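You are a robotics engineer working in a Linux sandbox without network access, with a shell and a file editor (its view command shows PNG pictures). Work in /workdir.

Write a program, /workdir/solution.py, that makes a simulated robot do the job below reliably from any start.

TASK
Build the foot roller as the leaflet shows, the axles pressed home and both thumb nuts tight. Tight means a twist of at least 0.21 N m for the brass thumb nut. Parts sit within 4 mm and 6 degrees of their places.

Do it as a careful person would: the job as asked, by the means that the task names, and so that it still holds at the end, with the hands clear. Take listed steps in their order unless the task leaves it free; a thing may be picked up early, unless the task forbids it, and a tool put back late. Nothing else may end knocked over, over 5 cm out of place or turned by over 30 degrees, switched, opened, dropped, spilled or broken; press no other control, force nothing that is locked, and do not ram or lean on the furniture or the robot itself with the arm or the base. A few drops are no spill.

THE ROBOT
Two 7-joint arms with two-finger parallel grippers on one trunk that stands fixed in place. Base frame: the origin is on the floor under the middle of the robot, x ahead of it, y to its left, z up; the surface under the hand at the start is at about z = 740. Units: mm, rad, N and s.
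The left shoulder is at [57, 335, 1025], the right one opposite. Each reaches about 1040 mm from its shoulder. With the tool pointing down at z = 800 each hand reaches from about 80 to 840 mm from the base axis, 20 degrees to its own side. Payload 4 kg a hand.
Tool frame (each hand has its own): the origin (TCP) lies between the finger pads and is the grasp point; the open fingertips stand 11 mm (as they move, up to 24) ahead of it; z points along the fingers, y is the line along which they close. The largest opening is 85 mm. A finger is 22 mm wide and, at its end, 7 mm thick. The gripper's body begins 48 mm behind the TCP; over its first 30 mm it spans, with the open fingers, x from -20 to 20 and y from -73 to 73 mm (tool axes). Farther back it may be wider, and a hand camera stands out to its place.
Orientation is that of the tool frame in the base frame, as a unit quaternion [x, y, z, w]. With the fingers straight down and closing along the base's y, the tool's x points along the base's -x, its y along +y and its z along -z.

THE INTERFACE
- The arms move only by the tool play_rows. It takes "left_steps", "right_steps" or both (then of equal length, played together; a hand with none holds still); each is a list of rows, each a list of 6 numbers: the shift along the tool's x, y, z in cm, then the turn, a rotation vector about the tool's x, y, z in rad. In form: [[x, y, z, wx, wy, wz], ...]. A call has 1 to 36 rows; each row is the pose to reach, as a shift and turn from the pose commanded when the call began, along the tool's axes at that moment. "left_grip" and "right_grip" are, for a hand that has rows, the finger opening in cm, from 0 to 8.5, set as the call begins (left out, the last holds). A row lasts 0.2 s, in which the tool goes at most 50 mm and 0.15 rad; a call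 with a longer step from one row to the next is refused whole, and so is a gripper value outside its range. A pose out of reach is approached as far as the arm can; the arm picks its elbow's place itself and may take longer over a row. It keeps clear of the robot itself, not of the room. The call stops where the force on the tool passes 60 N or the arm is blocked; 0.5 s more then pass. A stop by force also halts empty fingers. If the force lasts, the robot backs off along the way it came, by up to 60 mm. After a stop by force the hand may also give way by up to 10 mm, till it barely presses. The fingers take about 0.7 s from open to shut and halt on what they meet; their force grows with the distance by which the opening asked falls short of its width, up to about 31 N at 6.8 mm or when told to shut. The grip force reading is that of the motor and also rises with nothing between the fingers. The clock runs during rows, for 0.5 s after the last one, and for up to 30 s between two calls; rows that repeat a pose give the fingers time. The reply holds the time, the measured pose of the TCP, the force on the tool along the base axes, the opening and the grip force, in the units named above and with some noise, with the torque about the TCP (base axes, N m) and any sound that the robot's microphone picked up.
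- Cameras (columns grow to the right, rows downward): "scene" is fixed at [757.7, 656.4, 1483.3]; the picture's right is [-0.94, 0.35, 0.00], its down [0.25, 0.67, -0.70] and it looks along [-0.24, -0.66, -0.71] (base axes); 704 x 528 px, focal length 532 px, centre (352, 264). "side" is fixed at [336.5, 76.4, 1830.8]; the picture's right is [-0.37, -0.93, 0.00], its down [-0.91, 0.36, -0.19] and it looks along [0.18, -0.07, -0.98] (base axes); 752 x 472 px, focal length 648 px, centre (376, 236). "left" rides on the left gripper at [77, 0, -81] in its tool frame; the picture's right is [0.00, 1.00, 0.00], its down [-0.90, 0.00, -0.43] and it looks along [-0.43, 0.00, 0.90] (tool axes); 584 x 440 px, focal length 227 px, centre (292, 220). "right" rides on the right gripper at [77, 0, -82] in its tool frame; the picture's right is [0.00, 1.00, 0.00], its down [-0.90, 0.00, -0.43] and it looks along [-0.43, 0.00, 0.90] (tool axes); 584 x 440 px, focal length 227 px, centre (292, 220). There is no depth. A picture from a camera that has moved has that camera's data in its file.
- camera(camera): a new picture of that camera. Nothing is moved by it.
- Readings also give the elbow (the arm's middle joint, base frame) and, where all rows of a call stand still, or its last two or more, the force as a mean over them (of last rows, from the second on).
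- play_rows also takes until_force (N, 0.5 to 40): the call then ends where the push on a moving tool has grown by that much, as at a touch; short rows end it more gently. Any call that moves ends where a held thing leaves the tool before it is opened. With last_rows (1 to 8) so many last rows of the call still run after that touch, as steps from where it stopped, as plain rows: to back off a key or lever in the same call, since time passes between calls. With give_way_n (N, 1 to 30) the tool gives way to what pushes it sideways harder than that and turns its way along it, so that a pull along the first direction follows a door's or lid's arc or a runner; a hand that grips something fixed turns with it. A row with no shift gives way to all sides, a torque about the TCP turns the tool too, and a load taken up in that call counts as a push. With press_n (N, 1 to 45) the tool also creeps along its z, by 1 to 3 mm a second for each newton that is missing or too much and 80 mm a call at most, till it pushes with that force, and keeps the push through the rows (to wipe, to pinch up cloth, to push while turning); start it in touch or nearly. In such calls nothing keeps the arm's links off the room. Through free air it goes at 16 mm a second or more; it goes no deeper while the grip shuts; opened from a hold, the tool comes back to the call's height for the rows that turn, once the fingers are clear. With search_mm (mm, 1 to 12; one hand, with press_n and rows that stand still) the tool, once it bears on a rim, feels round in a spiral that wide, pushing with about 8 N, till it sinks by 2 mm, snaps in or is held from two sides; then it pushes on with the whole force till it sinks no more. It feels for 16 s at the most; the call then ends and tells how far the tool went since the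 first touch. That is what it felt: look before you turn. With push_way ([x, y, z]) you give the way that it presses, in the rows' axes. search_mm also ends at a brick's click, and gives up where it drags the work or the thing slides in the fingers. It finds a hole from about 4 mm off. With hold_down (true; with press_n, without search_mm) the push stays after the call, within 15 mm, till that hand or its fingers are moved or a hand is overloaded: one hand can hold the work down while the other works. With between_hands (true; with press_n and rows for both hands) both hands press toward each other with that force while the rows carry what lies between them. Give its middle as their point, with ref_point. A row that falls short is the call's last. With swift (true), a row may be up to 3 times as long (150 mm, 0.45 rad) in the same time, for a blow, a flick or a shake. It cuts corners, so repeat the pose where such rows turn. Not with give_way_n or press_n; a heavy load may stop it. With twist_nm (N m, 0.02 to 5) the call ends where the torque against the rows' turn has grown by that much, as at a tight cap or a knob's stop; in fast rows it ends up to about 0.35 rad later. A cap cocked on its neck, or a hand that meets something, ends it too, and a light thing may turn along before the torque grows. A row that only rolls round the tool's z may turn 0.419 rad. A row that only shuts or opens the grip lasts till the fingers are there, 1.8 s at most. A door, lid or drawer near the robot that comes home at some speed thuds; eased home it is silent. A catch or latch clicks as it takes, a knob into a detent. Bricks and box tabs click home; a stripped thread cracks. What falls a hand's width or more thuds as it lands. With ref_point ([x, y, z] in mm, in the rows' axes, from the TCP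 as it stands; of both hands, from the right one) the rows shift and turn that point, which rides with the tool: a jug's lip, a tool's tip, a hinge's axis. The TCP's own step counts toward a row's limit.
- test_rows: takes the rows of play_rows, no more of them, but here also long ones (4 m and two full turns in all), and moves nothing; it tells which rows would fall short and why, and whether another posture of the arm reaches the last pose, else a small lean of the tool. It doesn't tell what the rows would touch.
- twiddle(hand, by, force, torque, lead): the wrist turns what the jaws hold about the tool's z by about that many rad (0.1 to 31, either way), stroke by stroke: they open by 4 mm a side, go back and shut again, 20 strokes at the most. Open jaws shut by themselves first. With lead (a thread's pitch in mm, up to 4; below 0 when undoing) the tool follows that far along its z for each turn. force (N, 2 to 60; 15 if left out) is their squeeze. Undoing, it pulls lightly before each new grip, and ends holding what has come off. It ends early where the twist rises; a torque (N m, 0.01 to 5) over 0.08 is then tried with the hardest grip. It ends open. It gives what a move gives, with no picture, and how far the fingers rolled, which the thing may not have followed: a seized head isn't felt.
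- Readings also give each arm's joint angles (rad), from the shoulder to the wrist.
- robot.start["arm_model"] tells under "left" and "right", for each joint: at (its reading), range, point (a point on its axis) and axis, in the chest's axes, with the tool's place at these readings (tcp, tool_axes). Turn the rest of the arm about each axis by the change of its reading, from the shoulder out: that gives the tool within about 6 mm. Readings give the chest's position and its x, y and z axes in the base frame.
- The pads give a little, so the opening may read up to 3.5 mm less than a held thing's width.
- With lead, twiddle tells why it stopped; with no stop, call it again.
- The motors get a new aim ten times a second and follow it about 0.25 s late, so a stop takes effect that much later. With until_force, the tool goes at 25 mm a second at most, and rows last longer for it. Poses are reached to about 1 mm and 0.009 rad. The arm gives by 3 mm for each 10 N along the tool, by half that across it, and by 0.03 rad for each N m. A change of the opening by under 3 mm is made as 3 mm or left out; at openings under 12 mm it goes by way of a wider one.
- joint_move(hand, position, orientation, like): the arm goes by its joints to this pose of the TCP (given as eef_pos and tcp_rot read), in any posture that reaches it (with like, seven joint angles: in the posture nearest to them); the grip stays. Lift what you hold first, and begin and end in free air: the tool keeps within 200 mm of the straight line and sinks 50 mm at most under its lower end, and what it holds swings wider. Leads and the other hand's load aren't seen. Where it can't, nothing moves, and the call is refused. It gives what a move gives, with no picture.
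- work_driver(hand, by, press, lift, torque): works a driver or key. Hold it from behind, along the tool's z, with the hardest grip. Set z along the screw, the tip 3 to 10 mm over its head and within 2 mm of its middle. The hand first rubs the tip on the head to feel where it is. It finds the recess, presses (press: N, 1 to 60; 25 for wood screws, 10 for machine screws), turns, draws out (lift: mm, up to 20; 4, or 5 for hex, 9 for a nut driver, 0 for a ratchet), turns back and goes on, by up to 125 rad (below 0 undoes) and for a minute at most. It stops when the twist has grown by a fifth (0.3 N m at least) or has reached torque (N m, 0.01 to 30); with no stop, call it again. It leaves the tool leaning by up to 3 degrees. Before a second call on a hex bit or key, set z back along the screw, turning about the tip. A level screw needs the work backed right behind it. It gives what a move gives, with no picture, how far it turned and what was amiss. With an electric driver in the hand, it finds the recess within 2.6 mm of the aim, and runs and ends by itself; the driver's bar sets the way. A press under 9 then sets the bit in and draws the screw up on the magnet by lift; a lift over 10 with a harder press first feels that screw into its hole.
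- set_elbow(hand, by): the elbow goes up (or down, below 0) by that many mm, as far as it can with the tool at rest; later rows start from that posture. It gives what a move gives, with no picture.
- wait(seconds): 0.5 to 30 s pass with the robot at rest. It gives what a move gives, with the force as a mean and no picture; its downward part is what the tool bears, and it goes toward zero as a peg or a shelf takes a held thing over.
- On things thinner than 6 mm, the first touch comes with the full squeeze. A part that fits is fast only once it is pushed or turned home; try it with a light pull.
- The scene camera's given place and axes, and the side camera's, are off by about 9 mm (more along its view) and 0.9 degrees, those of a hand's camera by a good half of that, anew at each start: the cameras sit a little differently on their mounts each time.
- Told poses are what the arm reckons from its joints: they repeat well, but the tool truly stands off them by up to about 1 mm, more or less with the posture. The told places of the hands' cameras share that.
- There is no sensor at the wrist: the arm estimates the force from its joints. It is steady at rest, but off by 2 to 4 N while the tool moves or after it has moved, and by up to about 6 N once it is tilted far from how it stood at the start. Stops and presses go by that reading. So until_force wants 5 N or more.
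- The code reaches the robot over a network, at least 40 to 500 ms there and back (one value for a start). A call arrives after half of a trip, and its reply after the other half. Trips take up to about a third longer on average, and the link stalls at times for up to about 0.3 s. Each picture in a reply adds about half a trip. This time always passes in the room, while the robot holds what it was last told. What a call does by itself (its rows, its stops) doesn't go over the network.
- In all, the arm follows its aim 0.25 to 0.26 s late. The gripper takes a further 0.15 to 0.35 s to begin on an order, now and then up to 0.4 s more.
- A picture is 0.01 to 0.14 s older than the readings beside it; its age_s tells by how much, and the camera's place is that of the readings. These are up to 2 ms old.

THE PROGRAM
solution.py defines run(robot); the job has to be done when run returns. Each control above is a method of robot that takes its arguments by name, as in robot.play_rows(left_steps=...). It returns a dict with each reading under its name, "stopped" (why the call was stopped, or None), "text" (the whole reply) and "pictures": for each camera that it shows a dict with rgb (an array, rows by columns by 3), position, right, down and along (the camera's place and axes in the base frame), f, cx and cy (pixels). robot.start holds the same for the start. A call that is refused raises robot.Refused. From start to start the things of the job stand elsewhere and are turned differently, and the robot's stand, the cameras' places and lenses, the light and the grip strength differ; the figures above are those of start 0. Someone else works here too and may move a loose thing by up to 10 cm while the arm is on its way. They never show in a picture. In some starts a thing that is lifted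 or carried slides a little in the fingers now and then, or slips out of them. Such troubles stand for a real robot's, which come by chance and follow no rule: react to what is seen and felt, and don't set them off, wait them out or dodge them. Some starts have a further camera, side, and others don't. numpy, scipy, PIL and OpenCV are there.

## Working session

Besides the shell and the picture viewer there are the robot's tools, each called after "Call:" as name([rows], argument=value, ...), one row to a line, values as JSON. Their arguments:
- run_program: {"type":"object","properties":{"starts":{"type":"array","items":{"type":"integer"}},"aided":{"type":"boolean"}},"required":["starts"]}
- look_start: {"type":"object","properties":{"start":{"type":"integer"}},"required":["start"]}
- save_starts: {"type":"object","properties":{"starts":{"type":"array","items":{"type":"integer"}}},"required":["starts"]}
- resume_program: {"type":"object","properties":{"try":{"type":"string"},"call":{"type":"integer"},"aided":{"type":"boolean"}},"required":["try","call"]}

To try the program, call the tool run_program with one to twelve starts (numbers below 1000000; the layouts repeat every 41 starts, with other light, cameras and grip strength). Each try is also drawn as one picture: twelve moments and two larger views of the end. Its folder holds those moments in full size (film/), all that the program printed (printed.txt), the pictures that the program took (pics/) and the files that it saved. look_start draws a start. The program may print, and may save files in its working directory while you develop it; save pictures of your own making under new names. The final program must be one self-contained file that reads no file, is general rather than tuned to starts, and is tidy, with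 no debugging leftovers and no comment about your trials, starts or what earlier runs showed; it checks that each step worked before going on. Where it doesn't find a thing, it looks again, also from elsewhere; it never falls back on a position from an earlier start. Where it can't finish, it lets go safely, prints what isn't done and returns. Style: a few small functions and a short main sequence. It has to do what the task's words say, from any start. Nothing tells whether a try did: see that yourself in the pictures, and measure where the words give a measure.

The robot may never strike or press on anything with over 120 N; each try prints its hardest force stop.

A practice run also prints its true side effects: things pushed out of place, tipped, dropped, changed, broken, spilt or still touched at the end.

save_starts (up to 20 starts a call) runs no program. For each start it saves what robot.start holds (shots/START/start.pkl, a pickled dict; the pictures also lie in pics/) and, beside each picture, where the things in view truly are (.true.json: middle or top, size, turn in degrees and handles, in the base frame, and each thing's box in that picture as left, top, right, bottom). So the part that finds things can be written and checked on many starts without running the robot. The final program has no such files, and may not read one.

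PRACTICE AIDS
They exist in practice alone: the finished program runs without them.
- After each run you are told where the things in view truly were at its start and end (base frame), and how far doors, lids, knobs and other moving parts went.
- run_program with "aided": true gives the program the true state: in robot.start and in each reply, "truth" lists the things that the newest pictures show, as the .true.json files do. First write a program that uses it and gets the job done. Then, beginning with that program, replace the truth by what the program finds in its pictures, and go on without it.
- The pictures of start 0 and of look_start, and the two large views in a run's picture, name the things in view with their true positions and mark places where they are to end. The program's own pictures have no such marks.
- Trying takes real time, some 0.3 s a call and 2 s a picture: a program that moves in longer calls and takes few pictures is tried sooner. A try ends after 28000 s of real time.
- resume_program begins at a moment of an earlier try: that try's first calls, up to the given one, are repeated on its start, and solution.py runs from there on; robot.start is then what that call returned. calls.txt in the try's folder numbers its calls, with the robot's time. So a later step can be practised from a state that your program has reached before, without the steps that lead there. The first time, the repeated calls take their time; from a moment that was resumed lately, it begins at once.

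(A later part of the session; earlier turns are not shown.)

View /workdir/dev/v.jpg

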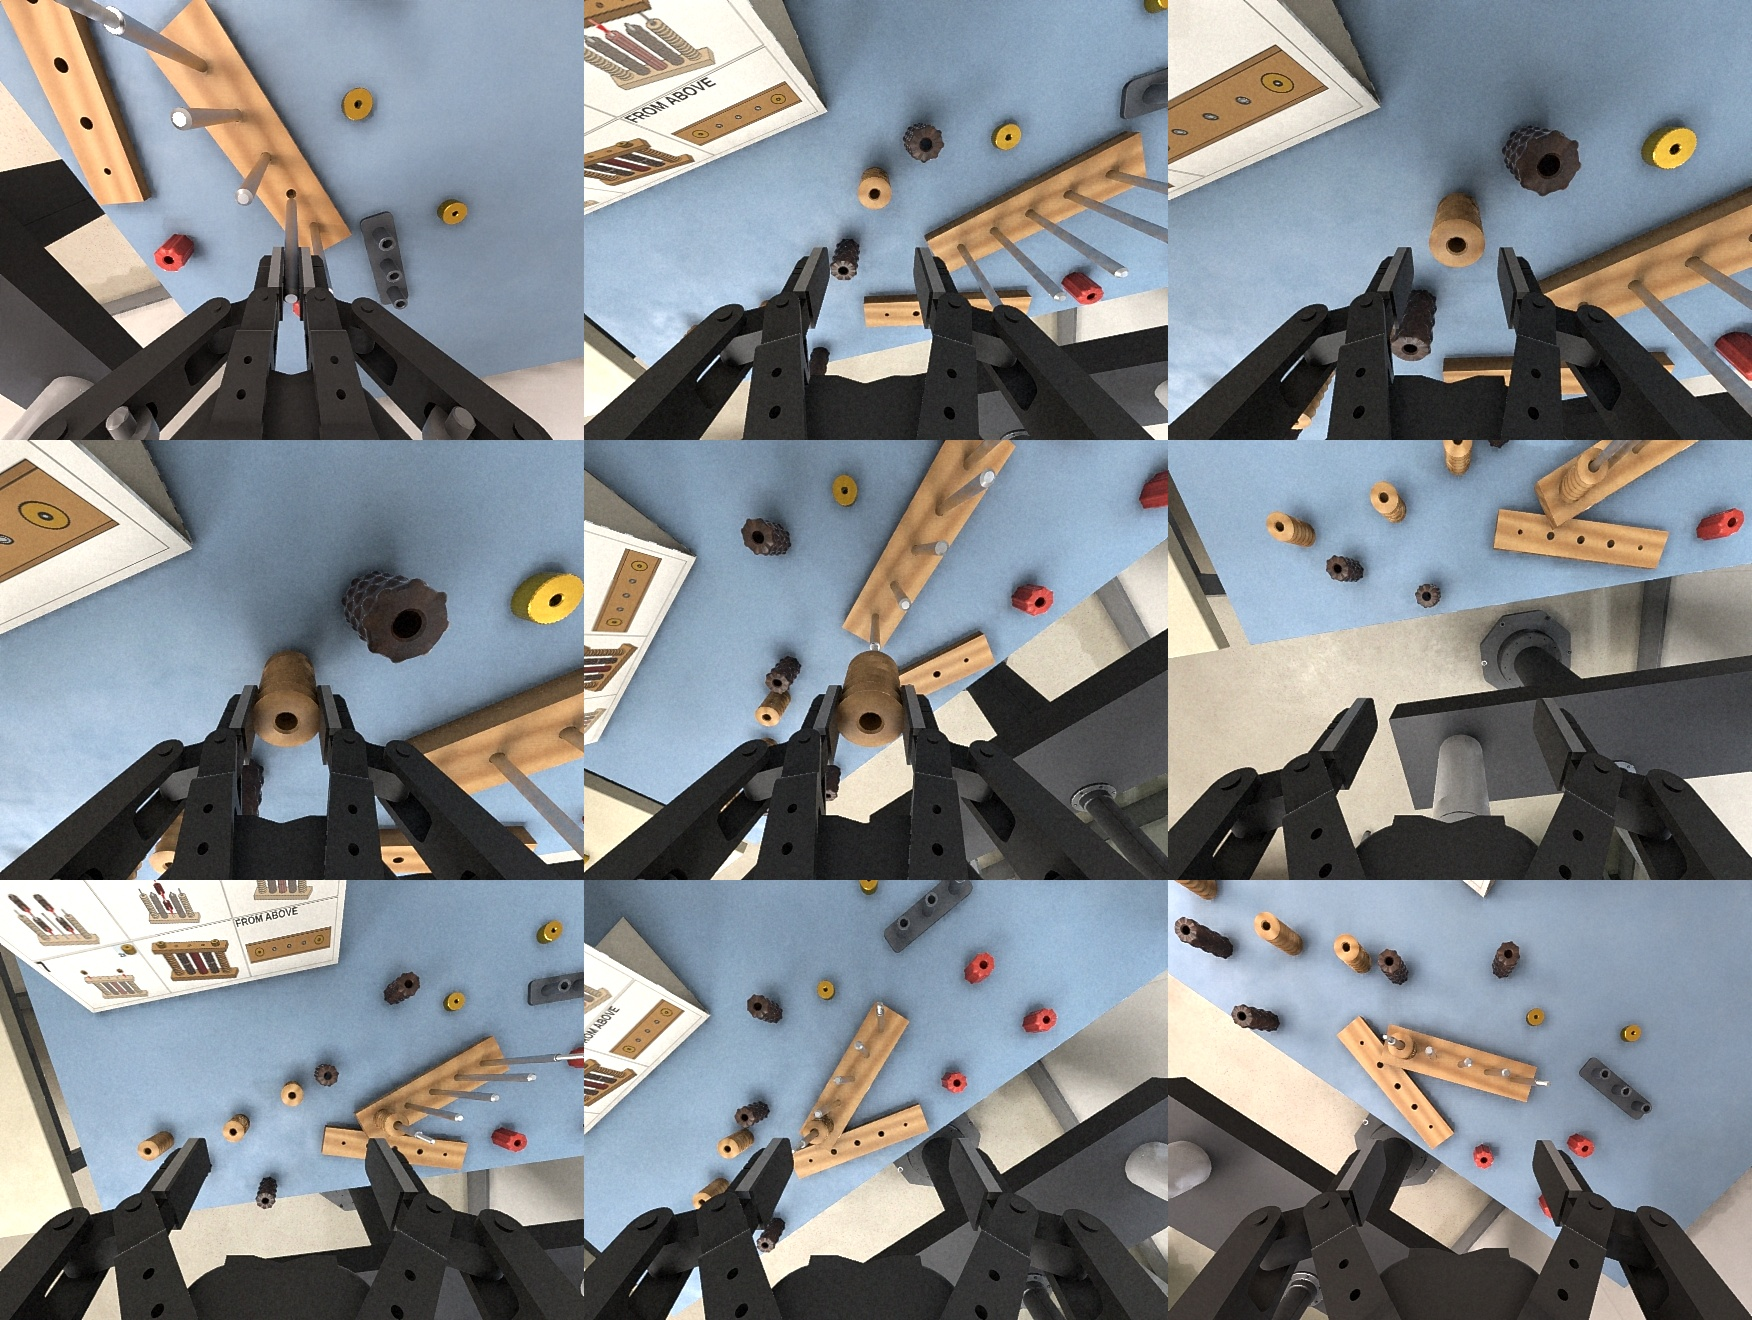

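```bash
cd /workdir; for s in 40 45 41 48; do echo == $s; awk '{d=$2-p; p=$2; if($4=="twiddle") f=1; if(f) printf "%s:%.0f%s ", $1,d,($4=="twiddle"?"TW":substr($4,1,1))}' runs/026_start$s/calls.txt; echo; ls runs/026_start$s/pics/*.png | tail -n 50 | xargs -n1 basename | sed 's/.png//; s/_left/l/; s/_right/r/' | tr '\n' ' '; echo; done; python3 - <<'EOF'
import cv2,numpy as np,glob
ims=[]
for s in (40,41,45,48):
    f=sorted(glob.glob(f'runs/026_start{s}/pics/*.png'))[-1]; ims.append(cv2.imread(f))
for s in (40,41,45,48):
    f=sorted(glob.glob(f'runs/026_start{s}/film/*.png'))[-1]; ims.append(cv2.resize(cv2.imread(f),(584,440)))
ims=[cv2.resize(i,(480,362)) for i in ims]
cv2.imwrite('dev/v.jpg',np.vstack([np.hstack(ims[:4]),np.hstack(ims[4:])]))
EOF
```

```text
== 40
480:47TW 481:3p 482:1p 483:1p 484:1p 485:2p 486:1p 487:3p 488:1p 489:64TW 490:1p 491:59TW 492:1p 493:68TW 494:1p 495:74TW 496:1p 497:73TW 498:1p 499:1p 500:1p 501:1p 502:4p 503:1p 504:5p 505:1p 506:0c 507:2p 508:1p 509:5p 510:1p 511:3p 512:4p 513:2p 514:0c 515:2p 516:0c 517:2p 518:2p 519:0c 520:1p 521:2p 522:2p 523:4p 524:0c 525:3p 526:0c 527:2p 528:0c 529:3p 530:0c 531:2p 532:1p 533:1p 534:0c 535:2p 536:0c 537:2p 538:0c 539:2p 540:0c 541:4p 542:4p 543:1p 544:0c 545:2p 546:0c 547:2p 548:2p 549:0c 550:1p 551:1p 552:4p 553:0c 554:2p 555:0c 556:2p 557:0c 558:2p 559:0c 560:2p 561:1p 562:1p 563:0c 564:2p 565:0c 566:2p 567:0c 568:2p 569:0c 570:5p 571:4p 572:1p 573:0c 574:2p 575:0c 576:2p 577:1p 578:0c 579:2p 580:1p 581:1p 582:3p 583:4p 584:1p 585:2p 586:4p 587:0c 588:2p 589:0c 590:2p 591:2p 592:0c 593:1p 594:2p 595:0c 596:1p 597:2p 598:2p 599:1p 600:0c 601:1p 602:1p 603:0c 604:2p 605:1p 606:0c 607:2p 608:2p 609:47TW 610:5p 611:1p 612:2p 613:1p 614:2p 615:1p 616:3p 617:1p 618:63TW 619:1p 620:59TW 621:1p 622:68TW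 623:1p 624:75TW 625:1p 626:1p 627:2p 628:2p 629:4p 630:1p 631:4p 632:0c 633:2p 634:1p 635:6p 636:1p 637:3p 
472r 482r 485r 488r 490r 495l 497l 499l 501l 506r 508r 511r 514r 520r 523r 528l 563l 571r 573r 576r 581r 583r 585r 587r 591l 594l 596l 598l 602r 604r 607r 611r 613r 615r 617r 621l 623l 625l 627l 631r 633r 636r 646r 648r 651r 654r 659r 662r 665r 695r 
== 45
627:37TW 628:5p 629:1p 630:2p 631:1p 632:2p 633:1p 634:2p 635:1p 636:60TW 637:1p 638:60TW 639:1p 640:18TW 641:2p 642:1p 643:2p 644:2p 645:4p 646:1p 647:5p 648:0c 649:2p 650:0c 651:2p 652:0c 653:2p 654:0c 655:2p 656:1p 657:1p 658:0c 659:2p 660:1p 661:0c 662:3p 663:0c 664:3p 665:0c 666:5p 667:3p 668:1p 669:0c 670:2p 671:2p 672:4p 673:1p 674:2p 675:1p 676:2p 677:1p 678:2p 679:1p 680:14TW 681:1p 682:1p 683:1p 684:1p 685:4p 686:1p 687:2p 688:0c 689:2p 690:1p 691:5p 692:2p 693:3p 694:4p 695:1p 696:0c 697:2p 698:0c 699:2p 700:1p 701:0c 702:2p 703:1p 704:1p 705:3p 706:3p 707:1p 708:2p 709:3p 710:0c 711:2p 712:0c 713:2p 714:1p 715:0c 716:1p 717:2p 718:0c 719:1p 720:2p 721:2p 722:3p 723:1p 724:0c 725:2p 726:1p 727:0c 728:3p 729:1p 730:0c 731:2p 732:2p 733:37TW 734:3p 735:1p 736:2p 737:1p 738:2p 739:1p 740:2p 741:1p 742:60TW 743:1p 744:61TW 745:1p 746:28TW 747:1p 748:1p 749:1p 750:1p 751:3p 752:1p 753:5p 754:0c 755:2p 756:1p 757:5p 758:1p 759:2p 
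573l 580l 585r 587r 590r 593r 601r 604r 606r 609r 612r 619r 622r 624r 626r 628r 631r 634r 637r 645r 647r 650r 659r 661r 665r 668r 673r 676r 679r 706r 708r 710r 712r 716l 719l 721l 723l 728r 747r 755l 758l 761l 770l 772l 775l 778l 784l 787l 790l 817l 
== 41
361:37TW 362:3p 363:1p 364:2p 365:1p 366:2p 367:1p 368:3p 369:1p 370:61TW 371:1p 372:60TW 373:1p 374:37TW 375:1p 376:1p 377:2p 378:1p 379:3p 380:1p 381:3p 382:0c 383:2p 384:1p 385:5p 386:1p 387:2p 388:0c 389:2p 390:0c 391:2p 392:1p 393:0c 394:1p 395:3p 396:1p 397:0c 398:1p 399:2p 400:2p 401:2p 402:1p 403:0c 404:1p 405:1p 406:0c 407:2p 408:4p 409:3p 410:1p 411:0c 412:2p 413:2p 414:37TW 415:4p 416:1p 417:2p 418:1p 419:2p 420:1p 421:3p 422:2p 423:60TW 424:1p 425:60TW 426:1p 427:73TW 428:1p 429:1p 430:2p 431:1p 432:3p 433:1p 434:4p 435:0c 436:2p 437:1p 438:4p 439:1p 440:2p 
254l 257l 261l 269l 272l 274l 277l 280l 282l 285l 288l 296l 299l 301l 304l 307l 315l 320r 322r 325r 328r 336r 340r 342r 345r 349r 356r 359r 361r 363r 365r 367r 371r 374r 382r 384r 387r 390r 396r 399r 402r 430r 436r 438r 441r 445r 452r 455r 460l 488l 
== 48
440:37TW 441:3p 442:1p 443:2p 444:1p 445:2p 446:1p 447:3p 448:1p 449:72TW 450:1p 451:68TW 452:1p 453:1p 454:1p 455:1p 456:3p 457:1p 458:5p 459:0c 460:2p 461:1p 462:5p 463:1p 464:2p 465:0c 466:2p 467:0c 468:2p 469:1p 470:0c 471:1p 472:3p 473:0c 474:1p 475:2p 476:2p 477:18p 478:1p 479:0c 480:2p 481:1p 482:1p 483:0c 484:1p 485:3p 486:0c 487:3p 488:0c 489:2p 490:0c 491:3p 492:0c 493:2p 494:2p 495:1p 496:0c 497:3p 498:0c 499:2p 500:0c 501:3p 502:0c 503:5p 504:1p 505:0c 506:2p 507:2p 508:36TW 509:3p 510:1p 511:1p 512:1p 513:2p 514:1p 515:3p 516:1p 517:59TW 518:1p 519:90TW 520:1p 521:1p 522:1p 523:1p 524:3p 525:1p 526:5p 527:0c 528:2p 529:1p 530:5p 531:1p 532:3p 
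375l 381r 383r 386r 389r 396r 400r 402r 405r 408r 415r 418r 420r 422r 425r 427r 430r 433r 441r 443r 446r 451r 457r 461r 465r 467r 469r 471r 475l 477l 479l 481l 485r 511r 517r 519r 522r 525r 532r 536r 539r 541r 543r 545r 549l 551l 553l 555l 558l 583l 
```

View /workdir/dev/v.jpg

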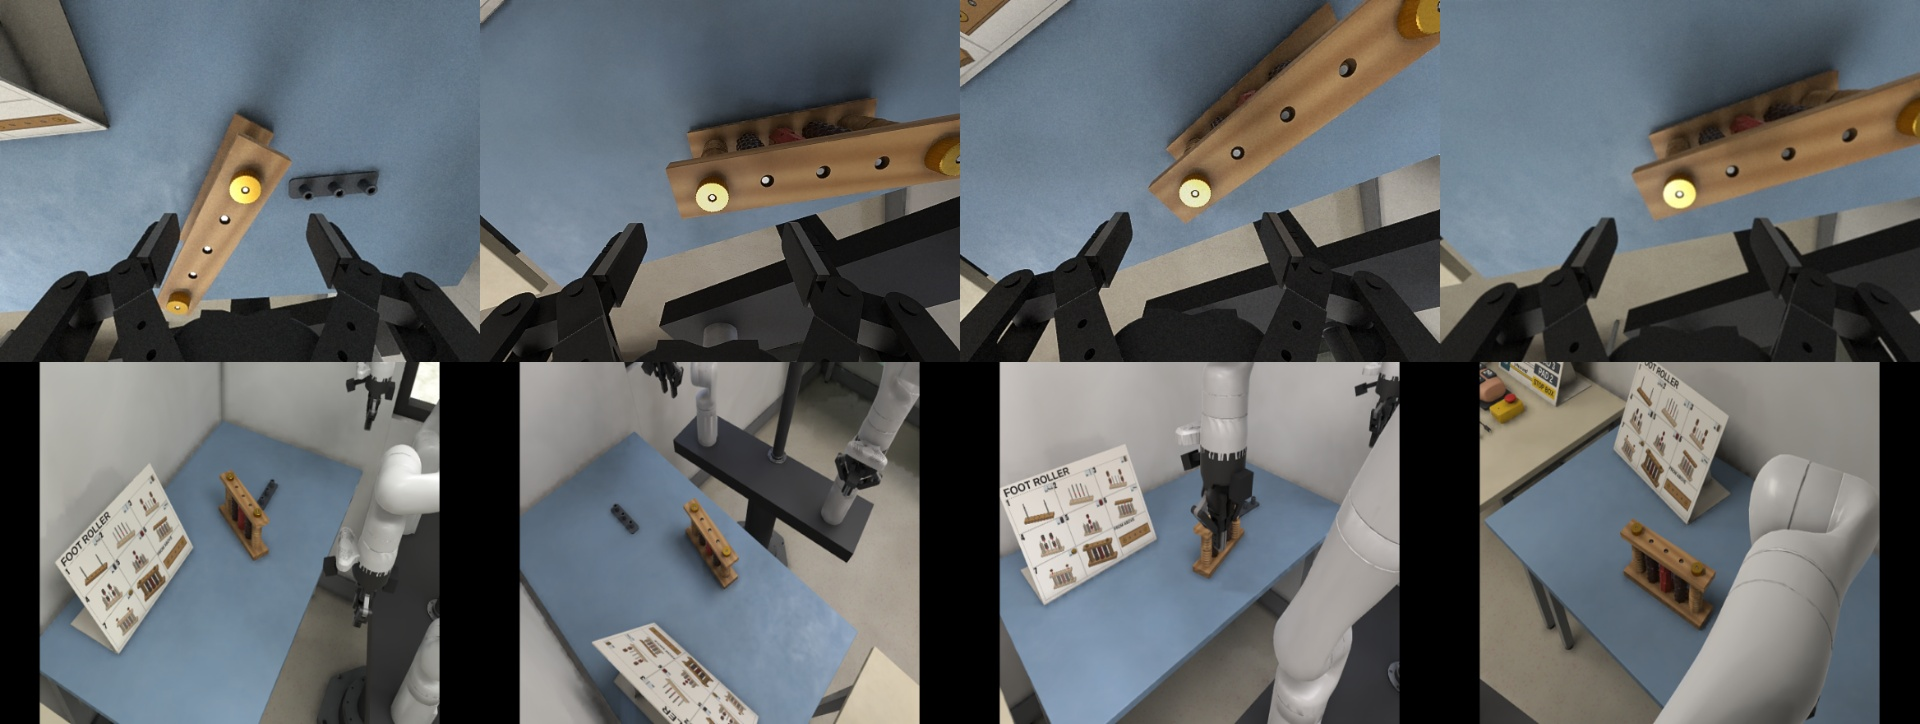

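```bash
cd /workdir && cat dev/nuts.py; python3 dev/nuts.py $(ls -d runs/025_* | xargs -n1 basename) 2>&1 | cut -c1-260 | head -90
```

```text
"""nt.py RUN.. : the nut turning, in short"""
import sys,re,glob,ast
for run in sys.argv[1:]:
    print('==',run); L=open(glob.glob(f'/workdir/runs/{run}')[0]+'/log.txt').read().split('\n')
    for l in L:
        m=re.match(r"(\d+) t\S+ (\w) (\S+) (\{.*?\}) p(\[.*?\]) h\S+ l(\S+) F(\[.*?\]).* o(\S+) g\S+ (\{.*\}) q",l)
        if not m: continue
        p=[round(x) for x in eval(m[5])]; F=[round(x) for x in eval(m[7])]; ex=ast.literal_eval(m[9])
        if 'turn_nut' in m[3] and 'grip' not in m[3]:
            f=re.search(r"'force': (\d+)",m[4])
            print(f" {m[1]}{m[2]} {p} f{f[1] if f else '-'} r{ex.get('fingers rolled',0):.1f}/{ex.get('strokes')} {(ex.get('stopped') or '').replace('the twist at the wrist rose to the torque asked for','TORQUE')[:90]}",end=';')
        if 'press_down/steadied' in m[3]: print(f" PRESS l{m[6][:5]} F{F} {(ex.get('stopped') or '')[-40:]}",end=';')
        if '##' in l and ('proud' in l and 'nut' in l or 'tighten' in m[3] or 'steadied' in m[3]): print(l[l.index('##'):][:40])
== 025_start44
 482r [562, -61, 914] f- r9.4/4 ; PRESS l-0.45 F[-8, 2, 25] ; 490r [563, -61, 913] f15 r12.7/5 ; 491r [564, -61, 913] f15 r15.7/6 ; 492r [563, -61, 913] f15 r2.1/4 TORQUE;## proud 1.3 {('nut', -2): 40.0}
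 615l [584, 137, 913] f- r9.4/5 ; PRESS l-0.46 F[-7, 0, 26] ; 623l [589, 138, 913] f15 r15.4/6 ; 624l [590, 138, 913] f15 r12.6/5 ; 625l [590, 138, 914] f15 r6.9/6 TORQUE;## Trouble: the right hand was stopped i
 PRESS l-0.30 F[-8, -3, 26] ; 662l [596, 138, 912] f60 r10.3/8 TORQUE;## proud 1.3 {('nut', 2): 54.6}  ## The 
== 025_start46
 738r [544, -192, 914] f- r9.4/4 ; PRESS l-0.46 F[-7, 4, 26] ; 746r [544, -192, 913] f15 r12.9/5 ; 747r [545, -192, 910] f15 r12.6/5 ; 748r [543, -191, 912] f15 r10.3/6 TORQUE;## proud 0.7 {('nut', -2): 45.2}
 788l [602, -13, 913] f- r9.4/5 ; PRESS l-0.45 F[-5, -2, 26] ; 796l [605, -13, 913] f15 r15.5/6 ; 797l [604, -14, 913] f15 r15.7/6 ; 798l [606, -14, 915] f15 r12.6/5 ; 799l [607, -14, 916] f60 r12.6/5 ;## Trouble: the right hand was stopped i
 PRESS l-0.30 F[-6, -2, 26] ; 837l [613, -15, 911] f60 r12.4/5 ;## Trouble: the right hand was stopped i
== 025_start49
 358r [492, -82, 913] f- r9.4/4 ; PRESS l-0.45 F[-7, 4, 25] ; 366r [494, -82, 913] f15 r16.1/6 ; 367r [494, -82, 912] f15 r12.6/5 ; 368r [493, -82, 914] f15 r12.6/5 ; 369r [492, -82, 914] f60 r12.6/5 ;## proud 0.8 {('nut', -2): 63.2}
 409l [594, 76, 914] f- r9.4/4 ; PRESS l-0.45 F[-6, 1, 24] ; 417l [595, 78, 913] f15 r12.6/5 ; 418l [597, 77, 912] f15 r12.6/5 ; 419l [596, 78, 913] f15 r6.9/5 TORQUE;## Trouble: the right hand was stopped i
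 PRESS l-0.31 F[-9, -2, 25] ; 456l [598, 76, 910] f15 r7.6/7 it turns too hard, or the strokes slip, at about 0.41 N m;## Trouble: the right hand was stopped i
 PRESS l-0.31 F[-7, -2, 25] ; 493l [601, 78, 910] f60 r12.6/5 ;## Trouble: the right hand was stopped i
 PRESS l-0.45 F[-7, -1, 25] ; 531l [604, 78, 909] f60 r12.6/5 ;## Trouble: the right hand was stopped i
 PRESS l-0.15 F[-7, 0, 25] ; 570l [608, 78, 910] f60 r12.6/5 ;## Trouble: the right hand was stopped i
 PRESS l-0.15 F[-6, -1, 25] ; 608l [610, 78, 910] f60 r12.6/5 ;## Trouble: the right hand was stopped i
 PRESS l0.762 F[-6, -2, 25] ; 648l [612, 79, 910] f60 r12.6/5 ;## proud 0.7 {('nut', 2): 111.8}  ## The
== 025_start52
 358r [367, -121, 914] f- r9.4/4 ; PRESS l-0.45 F[-5, 6, 26] ; 366r [368, -122, 912] f15 r13.4/5 ; 367r [369, -122, 912] f15 r12.6/5 ; 368r [368, -122, 912] f15 r2.3/3 TORQUE;## proud 1.0 {('nut', -2): 37.8}
 407l [518, -6, 914] f- r9.4/4 ; PRESS l-0.30 F[-5, 0, 25] ; 415l [518, -6, 913] f15 r12.7/5 ; 416l [520, -5, 910] f15 r12.6/5 ; 417l [519, -6, 910] f15 r2.9/3 TORQUE;## Trouble: the right hand was stopped i
 PRESS l-0.46 F[-6, 1, 24] ; 456l [520, -7, 910] f15 r0.0/2 TORQUE;## proud 1.0 {('nut', 2): 37.6}  ## The 
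== 025_start61
 423r [509, -17, 912] f- r9.4/4 ; PRESS l-0.45 F[-6, 2, 26] ; 431r [509, -18, 912] f15 r15.9/6 ; 432r [510, -17, 913] f15 r12.6/5 ; 433r [510, -17, 913] f15 r0.8/2 TORQUE;## proud 0.9 {('nut', -2): 38.7}
 500l [521, 168, 913] f- r9.4/4 ; PRESS l-0.46 F[-4, -4, 26] ; 508l [524, 170, 911] f15 r12.9/5 ; 509l [524, 170, 909] f15 r12.6/5 ; 510l [524, 170, 910] f15 r2.9/3 TORQUE;## Trouble: the right hand was stopped i
 PRESS l-0.30 F[-5, -2, 25] ; 549l [526, 170, 910] f15 r0.0/2 TORQUE;## Trouble: the right hand was stopped i
 PRESS l-0.45 F[-5, -3, 25] ; 586l [529, 172, 911] f15 r5.1/4 TORQUE;## proud 1.4 {('nut', 2): 42.8}  ## The 
== 025_start62
 449r [591, -36, 913] f- r9.4/4 ; PRESS l0.609 F[-5, 5, 22] ; 457r [592, -36, 912] f15 r12.6/5 ; 458r [591, -38, 910] f15 r15.7/6 ; 459r [591, -38, 910] f15 r0.0/2 TORQUE;## proud 1.3 {('nut', -2): 37.7}
 500l [433, 58, 914] f- r9.4/4 ; PRESS l-0.44 F[-6, -2, 25] ; 508l [435, 57, 912] f15 r13.1/5 ; 509l [434, 58, 912] f15 r12.6/5 ; 510l [435, 57, 912] f15 r2.6/3 TORQUE;## Trouble: the right hand was stopped i
 PRESS l-0.30 F[-5, -2, 25] ; 548l [436, 59, 910] f15 r0.5/2 TORQUE;## proud 0.5 {('nut', 2): 38.2}  ## The 
== 025_start63
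 391r [625, -174, 914] f- r9.4/4 ; PRESS l0.623 F[-5, 8, 25] ; 399r [626, -175, 914] f15 r12.6/5 ; 400r [625, -175, 913] f15 r12.6/5 ; 401r [625, -176, 913] f15 r8.7/7 ; 402r [625, -175, 915] f15 r10.1/5 ; 403r [624, -178, 920] f60 r6.5/4 the grip shut on noth
 PRESS l0.464 F[-6, 8, 25] ; 443r [625, -178, 910] f60 r9.2/7 ;## proud 1.0 {('nut', -2): 69.1}
 495r [435, -174, 913] f- r9.4/4 ; PRESS l0.770 F[-7, 5, 24] ; 503r [438, -175, 913] f15 r13.3/5 ; 504r [439, -175, 912] f15 r12.6/5 ; 505r [437, -174, 912] f15 r2.6/3 it turns too hard, or the strokes slip, at about 0.39 N m;## proud 1.0 {('nut', 2): 37.9}  #
== 025_start66
 367r [607, -179, 913] f- r9.4/4 ; PRESS l-0.46 F[-6, 3, 25] ; 375r [609, -178, 912] f15 r12.7/5 ; 376r [608, -179, 913] f15 r15.7/6 ; 377r [608, -179, 911] f15 r0.9/2 TORQUE;## proud 1.1 {('nut', -2): 38.8}
 416l [623, 8, 913] f- r9.4/5 ; PRESS l-0.45 F[-7, -2, 26] ; 424l [624, 8, 913] f15 r15.5/6 ; 425l [624, 9, 912] f15 r13.3/7 TORQUE;## Trouble: the right hand was stopped i
 PRESS l-0.30 F[-8, -1, 25] ; 462l [628, 8, 911] f15 r7.1/6 TORQUE;## Trouble: the right hand was stopped i
 PRESS l-0.30 F[-6, 0, 25] ; 500l [629, 9, 911] f60 r7.7/7 TORQUE;## Trouble: the right hand was stopped i
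 PRESS l-0.46 F[-7, -1, 25] ; 537l [633, 9, 910] f60 r10.4/6 ;## Trouble: the right hand was stopped i
 PRESS l-0.29 F[-8, -3, 26] ; 575l [636, 10, 910] f60 r7.3/6 ;## Trouble: the right hand was stopped i
 PRESS l-0.45 F[-4, -2, 25] ; 613l [638, 11, 911] f60 r9.5/6 TORQUE;## Trouble: the right hand was stopped i
 PRESS l0.758 F[-8, -4, 26] ; 651l [639, 10, 909] f60 r12.4/5 ;## proud 0.6 {('nut', 2): 92.7}  ## The 
== 025_start67
 427l [571, 47, 913] f- r9.4/4 ; PRESS l-0.46 F[-5, -1, 26] ; 436l [572, 48, 911] f15 r12.6/5 ; 437l [573, 48, 909] f15 r12.6/5 ; 438l [572, 49, 909] f15 r3.8/5 TORQUE;## proud 1.1 {('nut', 2): 38.4}
 491r [517, -131, 913] f- r9.4/5 ; PRESS l-0.45 F[-4, 8, 26] ; 499r [519, -131, 913] f15 r15.5/6 ; 500r [517, -131, 913] f15 r12.6/5 ; 501r [516, -131, 916] f15 r4.4/6 TORQUE;## proud 0.9 {('nut', -2): 41.9}  ## The
== 025_start75
 384r [372, -167, 913] f- r9.4/4 ; PRESS l-0.45 F[-2, 1, 23] ; 392r [372, -168, 913] f15 r13.4/5 ; 393r [372, -168, 912] f15 r12.6/5 ; 394r [370, -168, 912] f15 r2.9/3 TORQUE;## proud 1.2 {('nut', -2): 38.3}
 436l [382, 20, 914] f- r9.4/4 ; PRESS l-0.45 F[-4, -3, 24] ; 444l [382, 20, 912] f15 r13.1/5 ; 445l [380, 21, 910] f15 r15.4/7 TORQUE;## Trouble: the right hand was stopped i
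 PRESS l-0.30 F[-4, -2, 24] ; 484l [382, 22, 910] f15 r7.8/7 TORQUE;## Trouble: the right hand was stopped i
 PRESS l-0.30 F[-3, -3, 24] ; 521l [385, 22, 911] f60 r5.7/7 TORQUE;## Trouble: the right hand was stopped i
 PRESS l-0.30 F[-3, -2, 25] ; 559l [385, 22, 909] f60 r0.2/2 TORQUE;## Trouble: the right hand was stopped i
 PRESS l-0.45 F[-2, -2, 25] ; 597l [385, 22, 910] f60 r0.2/2 TORQUE;## proud 1.0 {('nut', 2): 51.8}  ## The 
== 025_start76
 604r [489, -142, 914] f- r9.4/4 ; PRESS l-0.46 F[-5, 4, 26] ; 612r [492, -142, 914] f15 r13.1/5 ; 613r [492, -143, 913] f15 r12.6/5 ; 614r [491, -142, 913] f15 r2.9/3 TORQUE;## proud 1.0 {('nut', -2): 37.9}
 669l [487, 44, 913] f- r9.4/4 ; PRESS l-0.45 F[-8, -3, 25] ; 677l [488, 44, 913] f15 r12.9/5 ; 678l [488, 45, 912] f15 r12.6/5 ; 679l [488, 45, 912] f15 r2.9/4 TORQUE;## proud 1.1 {('nut', 2): 37.8}  ## The 
== 025_start77
 427r [455, -21, 913] f- r9.4/4 ; PRESS l-0.30 F[-4, 4, 24] ; 435r [458, -22, 912] f15 r12.9/5 ; 436r [458, -23, 911] f15 r12.6/5 ; 437r [458, -22, 912] f15 r2.9/4 TORQUE;## proud 0.8 {('nut', -2): 37.8}
 479l [645, -8, 913] f- r9.4/5 ; PRESS l-0.46 F[-6, -7, 23] ; 488l [646, -7, 911] f15 r15.4/6 ; 489l [647, -7, 911] f15 r12.6/5 ; 490l [646, -7, 910] f15 r0.9/2 TORQUE;## proud 1.3 {('nut', 2): 38.3}  ## The 
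```

```bash
cd /workdir && grep -l twist_nm runs/*/solution.py dev/*.py | head -30; echo; grep -h twist_nm runs/*/log.txt runs/*/printed.txt 2>/dev/null | cut -c1-420 | head -40; echo; grep -h -A1 -B1 turn_nut runs/025_start49/log.txt | cut -c1-330 | head -24
```

```text
runs/017_start3/solution.py
runs/019_start6/solution.py
runs/023_start10/solution.py
dev/e10.py
dev/e12.py

4 t1034.7 l roll/_run_module_as_main {'twist_nm': 0.05} p[583.8, 125.6, 910.7] h1.059 l-0.012 F[-0.6, 0.8, 0.3] T[-0.16, 0.03, -0.41] o41.9 g0.1 {'stopped': 'stopped in row 9 (left hand): the torque grew by the amount asked; the commanded pose is now the measured one'}
6 t1038.0 l roll/_run_module_as_main {'twist_nm': 0.05} p[583.6, 125.4, 910.8] h0.993 l-0.012 F[-1.1, -0.8, -1.2] T[0.07, -0.08, -0.3] o41.9 g0.1 {'stopped': 'stopped in row 9 (left hand): the torque grew by the amount asked; the commanded pose is now the measured one'}
8 t1042.2 l roll/_run_module_as_main {'twist_nm': 0.1} p[583.9, 125.7, 910.6] h1.294 l-0.011 F[-1.1, 1.0, 1.7] T[-0.13, -0.12, -0.32] o41.9 g0.1 {}
10 t1045.6 l roll/_run_module_as_main {'twist_nm': 0.1} p[583.3, 124.5, 910.5] h1.204 l-0.014 F[-0.5, 0.7, 0.7] T[-0.08, 0.0, -0.2] o41.9 g0.1 {'stopped': 'stopped in row 10 (left hand): the torque grew by the amount asked; the commanded pose is now the measured one'}
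12 t1049.5 l roll/_run_module_as_main {'twist_nm': 0.2} p[583.6, 124.5, 910.6] h1.501 l-0.013 F[0.0, 1.1, 1.0] T[-0.07, 0.01, -0.21] o41.9 g0.1 {}
14 t1053.4 l roll/_run_module_as_main {'twist_nm': 0.2} p[583.2, 124.6, 910.5] h1.201 l-0.011 F[-1.1, 1.1, 0.6] T[-0.06, -0.04, -0.3] o41.9 g0.0 {}
17 t1059.8 l roll/_run_module_as_main {'press_n': 12, 'twist_nm': 0.3} p[583.7, 124.6, 908.7] h1.006 l-0.012 F[-0.7, -0.3, -0.2] T[0.13, 0.13, -0.35] o26.5 g33.6 {'stopped': 'stopped in row 15 (left hand): the torque grew by the amount asked; the commanded pose is now the measured one'}
22 t1067.6 l roll/_run_module_as_main {'press_n': 12, 'twist_nm': 0.3} p[583.4, 124.6, 910.8] h0.981 l-0.014 F[-0.6, -1.5, 2.2] T[0.41, 0.09, -0.16] o26.8 g33.6 {'stopped': 'stopped in row 9 (left hand): the torque grew by the amount asked; the commanded pose is now the measured one'}
27 t1075.0 l roll/_run_module_as_main {'press_n': 12, 'twist_nm': 0.3} p[583.4, 124.7, 910.8] h0.974 l-0.014 F[-1.5, 0.4, 1.4] T[0.12, -0.12, -0.33] o26.8 g33.9 {'stopped': 'stopped in row 9 (left hand): the torque grew by the amount asked; the commanded pose is now the measured one'}
32 t1082.7 l roll/_run_module_as_main {'press_n': 12, 'twist_nm': 0.21} p[583.6, 124.7, 910.4] h1.006 l-0.016 F[-1.3, 0.7, 1.8] T[-0.03, -0.04, 0.03] o26.8 g34.2 {'stopped': 'stopped in row 9 (left hand): the torque grew by the amount asked; the commanded pose is now the measured one'}
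37 t1090.4 l roll/_run_module_as_main {'press_n': 12, 'twist_nm': 0.27} p[583.7, 124.9, 909.9] h1.027 l-0.018 F[-0.2, 1.0, 1.4] T[-0.03, 0.06, -0.03] o26.8 g33.9 {'stopped': 'stopped in row 9 (left hand): the torque grew by the amount asked; the commanded pose is now the measured one'}
17 t1182.0 r roll/_run_module_as_main {'twist_nm': 0.03} p[525.8, 109.1, 915.2] h0.220 l-0.010 F[1.1, 1.1, 0.4] T[0.07, 0.09, -0.07] o42.2 g0.0 {'stopped': 'stopped in row 3 (right hand): the torque grew by the amount asked; the commanded pose is now the measured one'}  ## air {'twist_nm': 0.03} stopped in row 3 ( rolled -0.035 T -0.07 o 42.2 0.0 
18 t1184.3 r roll/_run_module_as_main {'twist_nm': 0.06} p[525.7, 108.9, 914.9] h0.076 l-0.012 F[0.5, 0.0, -0.6] T[0.19, -0.03, 0.0] o42.2 g0.1 {'stopped': 'stopped in row 6 (right hand): the torque grew by the amount asked; the commanded pose is now the measured one'}  ## air {'twist_nm': 0.06} stopped in row 6 ( rolled -0.134 T 0.0 o 42.2 0.1 
19 t1186.4 r roll/_run_module_as_main {'twist_nm': 0.1} p[526.0, 108.9, 914.8] h-0.074 l-0.014 F[1.7, 0.3, -0.7] T[0.07, 0.15, -0.05] o42.2 g0.0 {}  ## air {'twist_nm': 0.1} None rolled -0.136 T -0.05 o 42.2 0.0 
21 t1189.9 r roll/_run_module_as_main {'twist_nm': 0.15} p[525.9, 109.0, 914.9] h-0.074 l-0.012 F[1.6, 1.0, -0.2] T[-0.03, 0.13, -0.07] o27.9 g22.6 {'stopped': 'stopped in row 2 (right hand): the torque grew by the amount asked; the commanded pose is now the measured one'}  ## nut {'twist_nm': 0.15} stopped in row 2 ( rolled 0.0 T -0.07 o 27.9 22.6 
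25 t1199.2 r roll/_run_module_as_main {'twist_nm': 0.2} p[525.5, 108.7, 914.7] h-0.321 l-0.009 F[1.0, 0.0, -0.2] T[0.19, 0.12, -0.04] o27.5 g22.7 {}  ## nut {'twist_nm': 0.2} None rolled -0.183 T -0.04 o 27.5 22.7 
29 t1206.2 r roll/_run_module_as_main {'twist_nm': 0.25} p[525.7, 108.5, 914.6] h-0.476 l-0.015 F[0.7, 1.6, -0.1] T[-0.13, 0.0, -0.07] o26.9 g22.6 {'stopped': 'stopped in row 7 (right hand): the torque grew by the amount asked; the commanded pose is now the measured one'}  ## nut {'twist_nm': 0.25} stopped in row 7 ( rolled -0.096 T -0.07 o 26.9 22.6 
33 t1212.0 r roll/_run_module_as_main {'twist_nm': 0.3} p[525.7, 108.4, 914.6] h-0.526 l-0.015 F[0.2, -0.1, 1.0] T[0.02, -0.08, -0.04] o27.2 g22.7 {'stopped': 'stopped in row 2 (right hand): the torque grew by the amount asked; the commanded pose is now the measured one'}  ## nut {'twist_nm': 0.3} stopped in row 2 ( rolled -0.003 T -0.04 o 27.2 22.7 
37 t1221.0 r roll/_run_module_as_main {'twist_nm': 0.35} p[525.7, 108.3, 914.5] h-0.769 l-0.017 F[-0.6, 0.3, -0.5] T[0.05, -0.14, 0.11] o27.9 g23.2 {}  ## nut {'twist_nm': 0.35} None rolled -0.18 T 0.11 o 27.9 23.2 
41 t1228.7 r roll/_run_module_as_main {'twist_nm': 0.4} p[525.6, 108.5, 914.8] h-1.022 l-0.012 F[1.0, 0.2, 0.3] T[0.0, 0.07, -0.1] o27.2 g22.5 {}  ## nut {'twist_nm': 0.4} None rolled -0.187 T -0.1 o 27.2 22.5 
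[17] air {'twist_nm': 0.03} stopped in row 3 ( rolled -0.035 T -0.07 o 42.2 0.0 
[18] air {'twist_nm': 0.06} stopped in row 6 ( rolled -0.134 T 0.0 o 42.2 0.1 
[19] air {'twist_nm': 0.1} None rolled -0.136 T -0.05 o 42.2 0.0 
[21] nut {'twist_nm': 0.15} stopped in row 2 ( rolled 0.0 T -0.07 o 27.9 22.6 
[25] nut {'twist_nm': 0.2} None rolled -0.183 T -0.04 o 27.5 22.7 
[29] nut {'twist_nm': 0.25} stopped in row 7 ( rolled -0.096 T -0.07 o 26.9 22.6 
[33] nut {'twist_nm': 0.3} stopped in row 2 ( rolled -0.003 T -0.04 o 27.2 22.7 
[37] nut {'twist_nm': 0.35} None rolled -0.18 T 0.11 o 27.9 23.2 
[41] nut {'twist_nm': 0.4} None rolled -0.187 T -0.1 o 27.2 22.5 
roll 1.2 {'twist_nm': 0.45} 1163.2 [695.0, -196.4, 908.4] F [-0.5, 0.9, -0.5] T [-0.1, -0.01, 0.03] o 27.1 g 19.8 q7 -1.026 LF [-1.3, 2.9, 0.5] None None None None
roll 1.2 {'twist_nm': 0.45} 1183.0 [694.9, -196.3, 908.4] F [-0.5, -0.2, 0.5] T [0.08, 0.06, 0.16] o 27.1 g 19.6 q7 -0.677 LF [-0.6, 0.8, 1.0] None None None None
roll 1.2 {'twist_nm': 0.45} 1342.1 [690.3, -200.0, 907.8] F [-1.4, 1.3, 0.2] T [-0.03, -0.09, 0.37] o 28.1 g 20.0 q7 -0.866 LF [-1.9, 1.5, 0.5] None None None None
roll 1.2 {'twist_nm': 0.45} 1433.9 [693.5, -196.2, 910.0] F [-0.5, -1.4, 0.0] T [0.04, 0.1, 0.1] o 27.6 g 19.2 q7 -0.126 LF [-2.0, 1.1, 0.0] stopped in row 7 (right hand): the torque grew by the amount asked; the commanded pose is now the measured one None None None
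roll 1.2 {'twist_nm': 0.45} 1470.2 [692.6, -196.5, 909.8] F [-1.0, 1.6, 1.2] T [-0.35, -0.05, -0.1] o 27.6 g 19.5 q7 0.539 LF [-1.5, 0.5, 0.3] stopped in row 3 (right hand): the torque grew by the amount asked; the commanded pose is now the measured one None None None
roll 1.2 {'twist_nm': 0.45} 1630.5 [689.5, -202.3, 909.7] F [-0.8, -0.3, -1.5] T [-0.09, -0.16, 0.3] o 27.6 g 20.1 q7 -1.087 LF [-1.3, 2.2, 0.3] None None None None

357 t553.3 r _play2/feel/reach_nut/tighten {'until_force': 8} p[492.4, -81.9, 914.9] h0.526 l0.003 F[0.4, 0.4, 1.0] T[-0.08, -0.07, 0.09] o39.1 g0.1 {} q[0.8, 0.6, 0.4, 1.5, -0.3, 1.1, 0.2]
358 t590.2 r turn_nut/tighten {'by': 9.42477796076938, 'lead': np.float64(1.0)} p[492.5, -82.3, 913.2] h-2.624 l-0.004 F[0.0, -1.4, 1.2] T[0.21, -0.03, 0.15] o42.0 g0.1 {'fingers rolled': 9.425, 'strokes': 4} q[1.0, 0.7, 0.8, 1.6, -0.5, 1.2, -2.7]
359 t593.6 l _play2/go/steadied/__enter__ {'left_grip': np.float64(4.1)} p[592.5, 208.8, 963.0] h1.122 l-0.447 F[0.7, -0.2, -2.4] T[-0.18, 0.23, -0.14] o41.5 g0.1 {} q[0.2, 0.8, 0.5, 1.1, -0.7, 1.6, -0.9]
--
365 t603.1 l _play2/press_down/steadied/__enter__/tighten {'press_n': 25, 'push_way': [0.4354294766909232, -0.00016802217892758486, 0.9002228294134824], 'hold_down': True} p[593.0, 82.0, 909.3] h1.119 l-0.455 F[-6.7, 3.5, 24.6] T[-0.18, 0.4, 0.01] o5.5 g24.7 {} q[0.4, 0.9, 0.4, 1.1, -0.8, 1.4, -1.0]
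366 t675.8 r turn_nut/run_down/tighten {'by': 31, 'lead': np.float64(1.0), 'torque': 0.45, 'force': 15} p[493.6, -82.4, 913.3] h-2.977 l-0.003 F[-1.4, -0.7, -1.9] T[0.19, -0.18, 0.0] o42.0 g0.1 {'fingers rolled': 16.057, 'strokes': 6} q[1.0, 0.7, 0.8, 1.5, -0.5, 1.2, -3.1]
367 t735.8 r turn_nut/run_down/tighten {'by': 31, 'lead': np.float64(1.0), 'torque': 0.45, 'force': 15} p[493.7, -82.3, 912.3] h-2.985 l0.004 F[-0.1, -1.4, 2.1] T[0.12, -0.06, 0.15] o42.5 g0.2 {'fingers rolled': 12.566, 'strokes': 5} q[1.0, 0.7, 0.8, 1.5, -0.5, 1.2, -3.1]
368 t803.4 r turn_nut/run_down/tighten {'by': 31, 'lead': np.float64(1.0), 'torque': 0.45, 'force': 15} p[492.7, -81.8, 913.8] h-2.947 l0.002 F[1.1, 0.6, 0.9] T[-0.07, 0.04, 0.08] o41.3 g0.0 {'fingers rolled': 12.566, 'strokes': 5} q[1.0, 0.7, 0.8, 1.5, -0.5, 1.1, -3.1]
369 t876.3 r turn_nut/run_down/tighten {'by': 31, 'lead': np.float64(1.0), 'torque': 0.45, 'force': 60} p[492.3, -81.9, 914.4] h-2.929 l0.004 F[0.1, -0.8, 0.7] T[0.23, 0.11, -0.03] o41.3 g0.1 {'fingers rolled': 12.566, 'strokes': 5} q[1.0, 0.6, 0.7, 1.5, -0.5, 1.1, -3.1]
370 t878.6 l _play2/grip/let_go/steadied/__exit__/tighten {'left_grip': 1.75} p[595.3, 80.6, 908.9] h1.116 l-0.455 F[-1.0, -0.3, 23.4] T[-0.36, 0.07, 0.14] o15.1 g1.1 {} q[0.4, 0.9, 0.4, 1.1, -0.8, 1.4, -1.0]
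--
408 t937.4 l _play2/feel/reach_nut/tighten {'until_force': 8} p[592.9, 76.9, 914.4] h-0.448 l-0.002 F[-0.5, -1.7, 0.7] T[0.37, -0.15, 0.14] o38.9 g0.0 {} q[0.5, 0.8, 0.2, 1.1, -0.2, 1.2, 0.1]
409 t973.3 l turn_nut/tighten {'by': 9.42477796076938, 'lead': np.float64(1.0)} p[594.0, 76.5, 914.0] h-3.598 l0.001 F[0.2, -0.1, -1.2] T[0.06, 0.17, -0.08] o41.3 g0.2 {'fingers rolled': 9.425, 'strokes': 4} q[0.1, 0.9, -0.7, 1.1, 0.5, 1.3, 2.8]
410 t977.4 r _play2/go/steadied/__enter__ {'right_grip': np.float64(4.1)} p[489.0, -211.1, 959.5] h-2.093 l-0.451 F[-1.2, 0.5, -2.0] T[0.0, -0.32, -0.02] o40.1 g0.1 {} q[0.3, 0.3, 0.3, 2.0, -0.7, 0.8, -1.6]
--
416 t986.7 r _play2/press_down/steadied/__enter__/tighten {'press_n': 25, 'push_way': [0.42857614202286193, -0.005794974289550753, 0.9034870827863468], 'hold_down': True} p[490.8, -86.2, 909.0] h-2.099 l-0.455 F[-5.7, 0.9, 24.4] T[-0.31, 0.04, -0.05] o27.6 g25.7 {} q[0.5, 0.4, 0.2, 2.0, -0.8, 0.6, -1.8]
417 t1046.2 l turn_nut/run_down/tighten {'by': 31, 'lead': np.float64(1.0), 'torque': 0.45, 'force': 15} p[595.2, 77.5, 913.4] h-3.602 l-0.008 F[-0.3, -0.6, -1.2] T[0.05, -0.19, -0.11] o41.3 g0.1 {'fingers rolled': 12.566, 'strokes': 5} q[0.1, 0.9, -0.8, 1.1, 0.6, 1.3, 2.8]
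418 t1105.7 l turn_nut/run_down/tighten {'by': 31, 'lead': np.float64(1.0), 'torque': 0.45, 'force': 15} p[596.7, 77.4, 911.6] h-3.612 l-0.006 F[-0.7, 0.8, -1.2] T[-0.29, -0.23, -0.11] o41.3 g0.1 {'fingers rolled': 12.566, 'strokes': 5} q[0.1, 0.9, -0.8, 1.1, 0.6, 1.3, 2.8]
419 t1162.1 l turn_nut/run_down/tighten {'by': 31, 'lead': np.float64(1.0), 'torque': 0.45, 'force': 15} p[595.5, 77.9, 912.6] h-1.739 l0.020 F[0.9, 0.2, -1.0] T[-0.13, 0.06, 0.01] o41.3 g0.1 {'stopped': 'the twist at the wrist rose to the torque asked for', 'fingers rolled': 6.859, 'strokes': 5} q[0.3, 0.8, -0.4, 1.2, 0.3, 1.2,
420 t1163.9 r _play2/grip/let_go/steadied/__exit__/tighten {'right_grip': 3.96} p[493.5, -85.6, 907.6] h-2.098 l-0.458 F[-1.6, 2.1, 21.2] T[-0.16, -0.22, -0.09] o37.9 g3.4 {} q[0.5, 0.4, 0.2, 2.0, -0.8, 0.5, -1.8]
--
455 t1220.5 r _play2/press_down/steadied/__enter__/tighten {'press_n': 25, 'push_way': [0.2986718982795273, -0.004471669096486858, 0.954345378441995], 'hold_down': True} p[494.4, -84.2, 909.0] h-2.101 l-0.312 F[-9.1, -1.6, 25.3] T[-0.1, -0.23, 0.0] o27.6 g25.8 {} q[0.7, 0.5, 0.4, 1.8, -0.6, 0.7, -2.0]
456 t1279.0 l turn_nut/run_down/tighten {'by': 31, 'lead': np.float64(1.0), 'torque': 0.45, 'force': 15} p[597.6, 76.3, 910.1] h-2.336 l-0.016 F[1.5, -0.1, -0.7] T[-0.04, 0.1, -0.05] o42.0 g0.1 {'stopped': 'it turns too hard, or the strokes slip, at about 0.41 N m', 'fingers rolled': 7.592, 'strokes': 7} q[0.2, 0.8, -0.5, 1.1, 0
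457 t1281.3 r _play2/grip/let_go/steadied/__exit__/tighten {'right_grip': 3.91} p[497.8, -83.0, 906.4] h-2.100 l-0.316 F[-1.6, 1.4, 20.8] T[-0.04, -0.37, -0.06] o42.7 g4.3 {} q[0.7, 0.5, 0.4, 1.8, -0.6, 0.7, -2.0]
```

```bash
cd /workdir && grep -h "slipped out" runs/02[0-5]*/log.txt | grep -E "lower_onto|mount|put_down" | grep -v "travel" | sed -E 's/ q\[[^]]*\]//; s/ T\[[^]]*\]//' | cut -c1-330 | head -40; echo; grep -h "slipped out" runs/02[0-5]*/log.txt | grep -oE " o[0-9.-]+ " | sort | uniq -c | sort -k2 | tr '\n' ' '
```

```text
327 t582.2 l _play2/feel/put_down/set_aside {'until_force': 8} p[463.2, 178.9, 797.5] h-1.571 l0.003 F[-1.0, -0.3, 4.9] o0.0 g24.0 {'stopped': 'stopped in row 6 (left hand): the held thing left the tool; the commanded pose is now the measured one'}  ## Trouble: the dark slipped out of the left hand.

     40  o0.0        1  o16.3        2  o17.1        5  o17.6        2  o17.7        4  o18.3        1  o18.4        3  o18.7        1  o21.6        1  o22.6        1  o22.8        1  o24.2        1  o35.1        1  o35.3        1  o35.5        1  o35.6        1  o35.7        3  o36.0        2  o38.9        1  o4.0        2  o41.6        1  o41.7        2  o42.0        1  o42.1        1  o42.2        1  o42.3        2  o42.4        1  o42.5        1  o42.7        1  o42.8        2  o42.9       10  o43.2        3  o43.3        1  o43.5        3  o43.9        1  o44.0        1  o59.7        1  o59.8        1  o60.5        4  o60.7        3  o60.8  
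```

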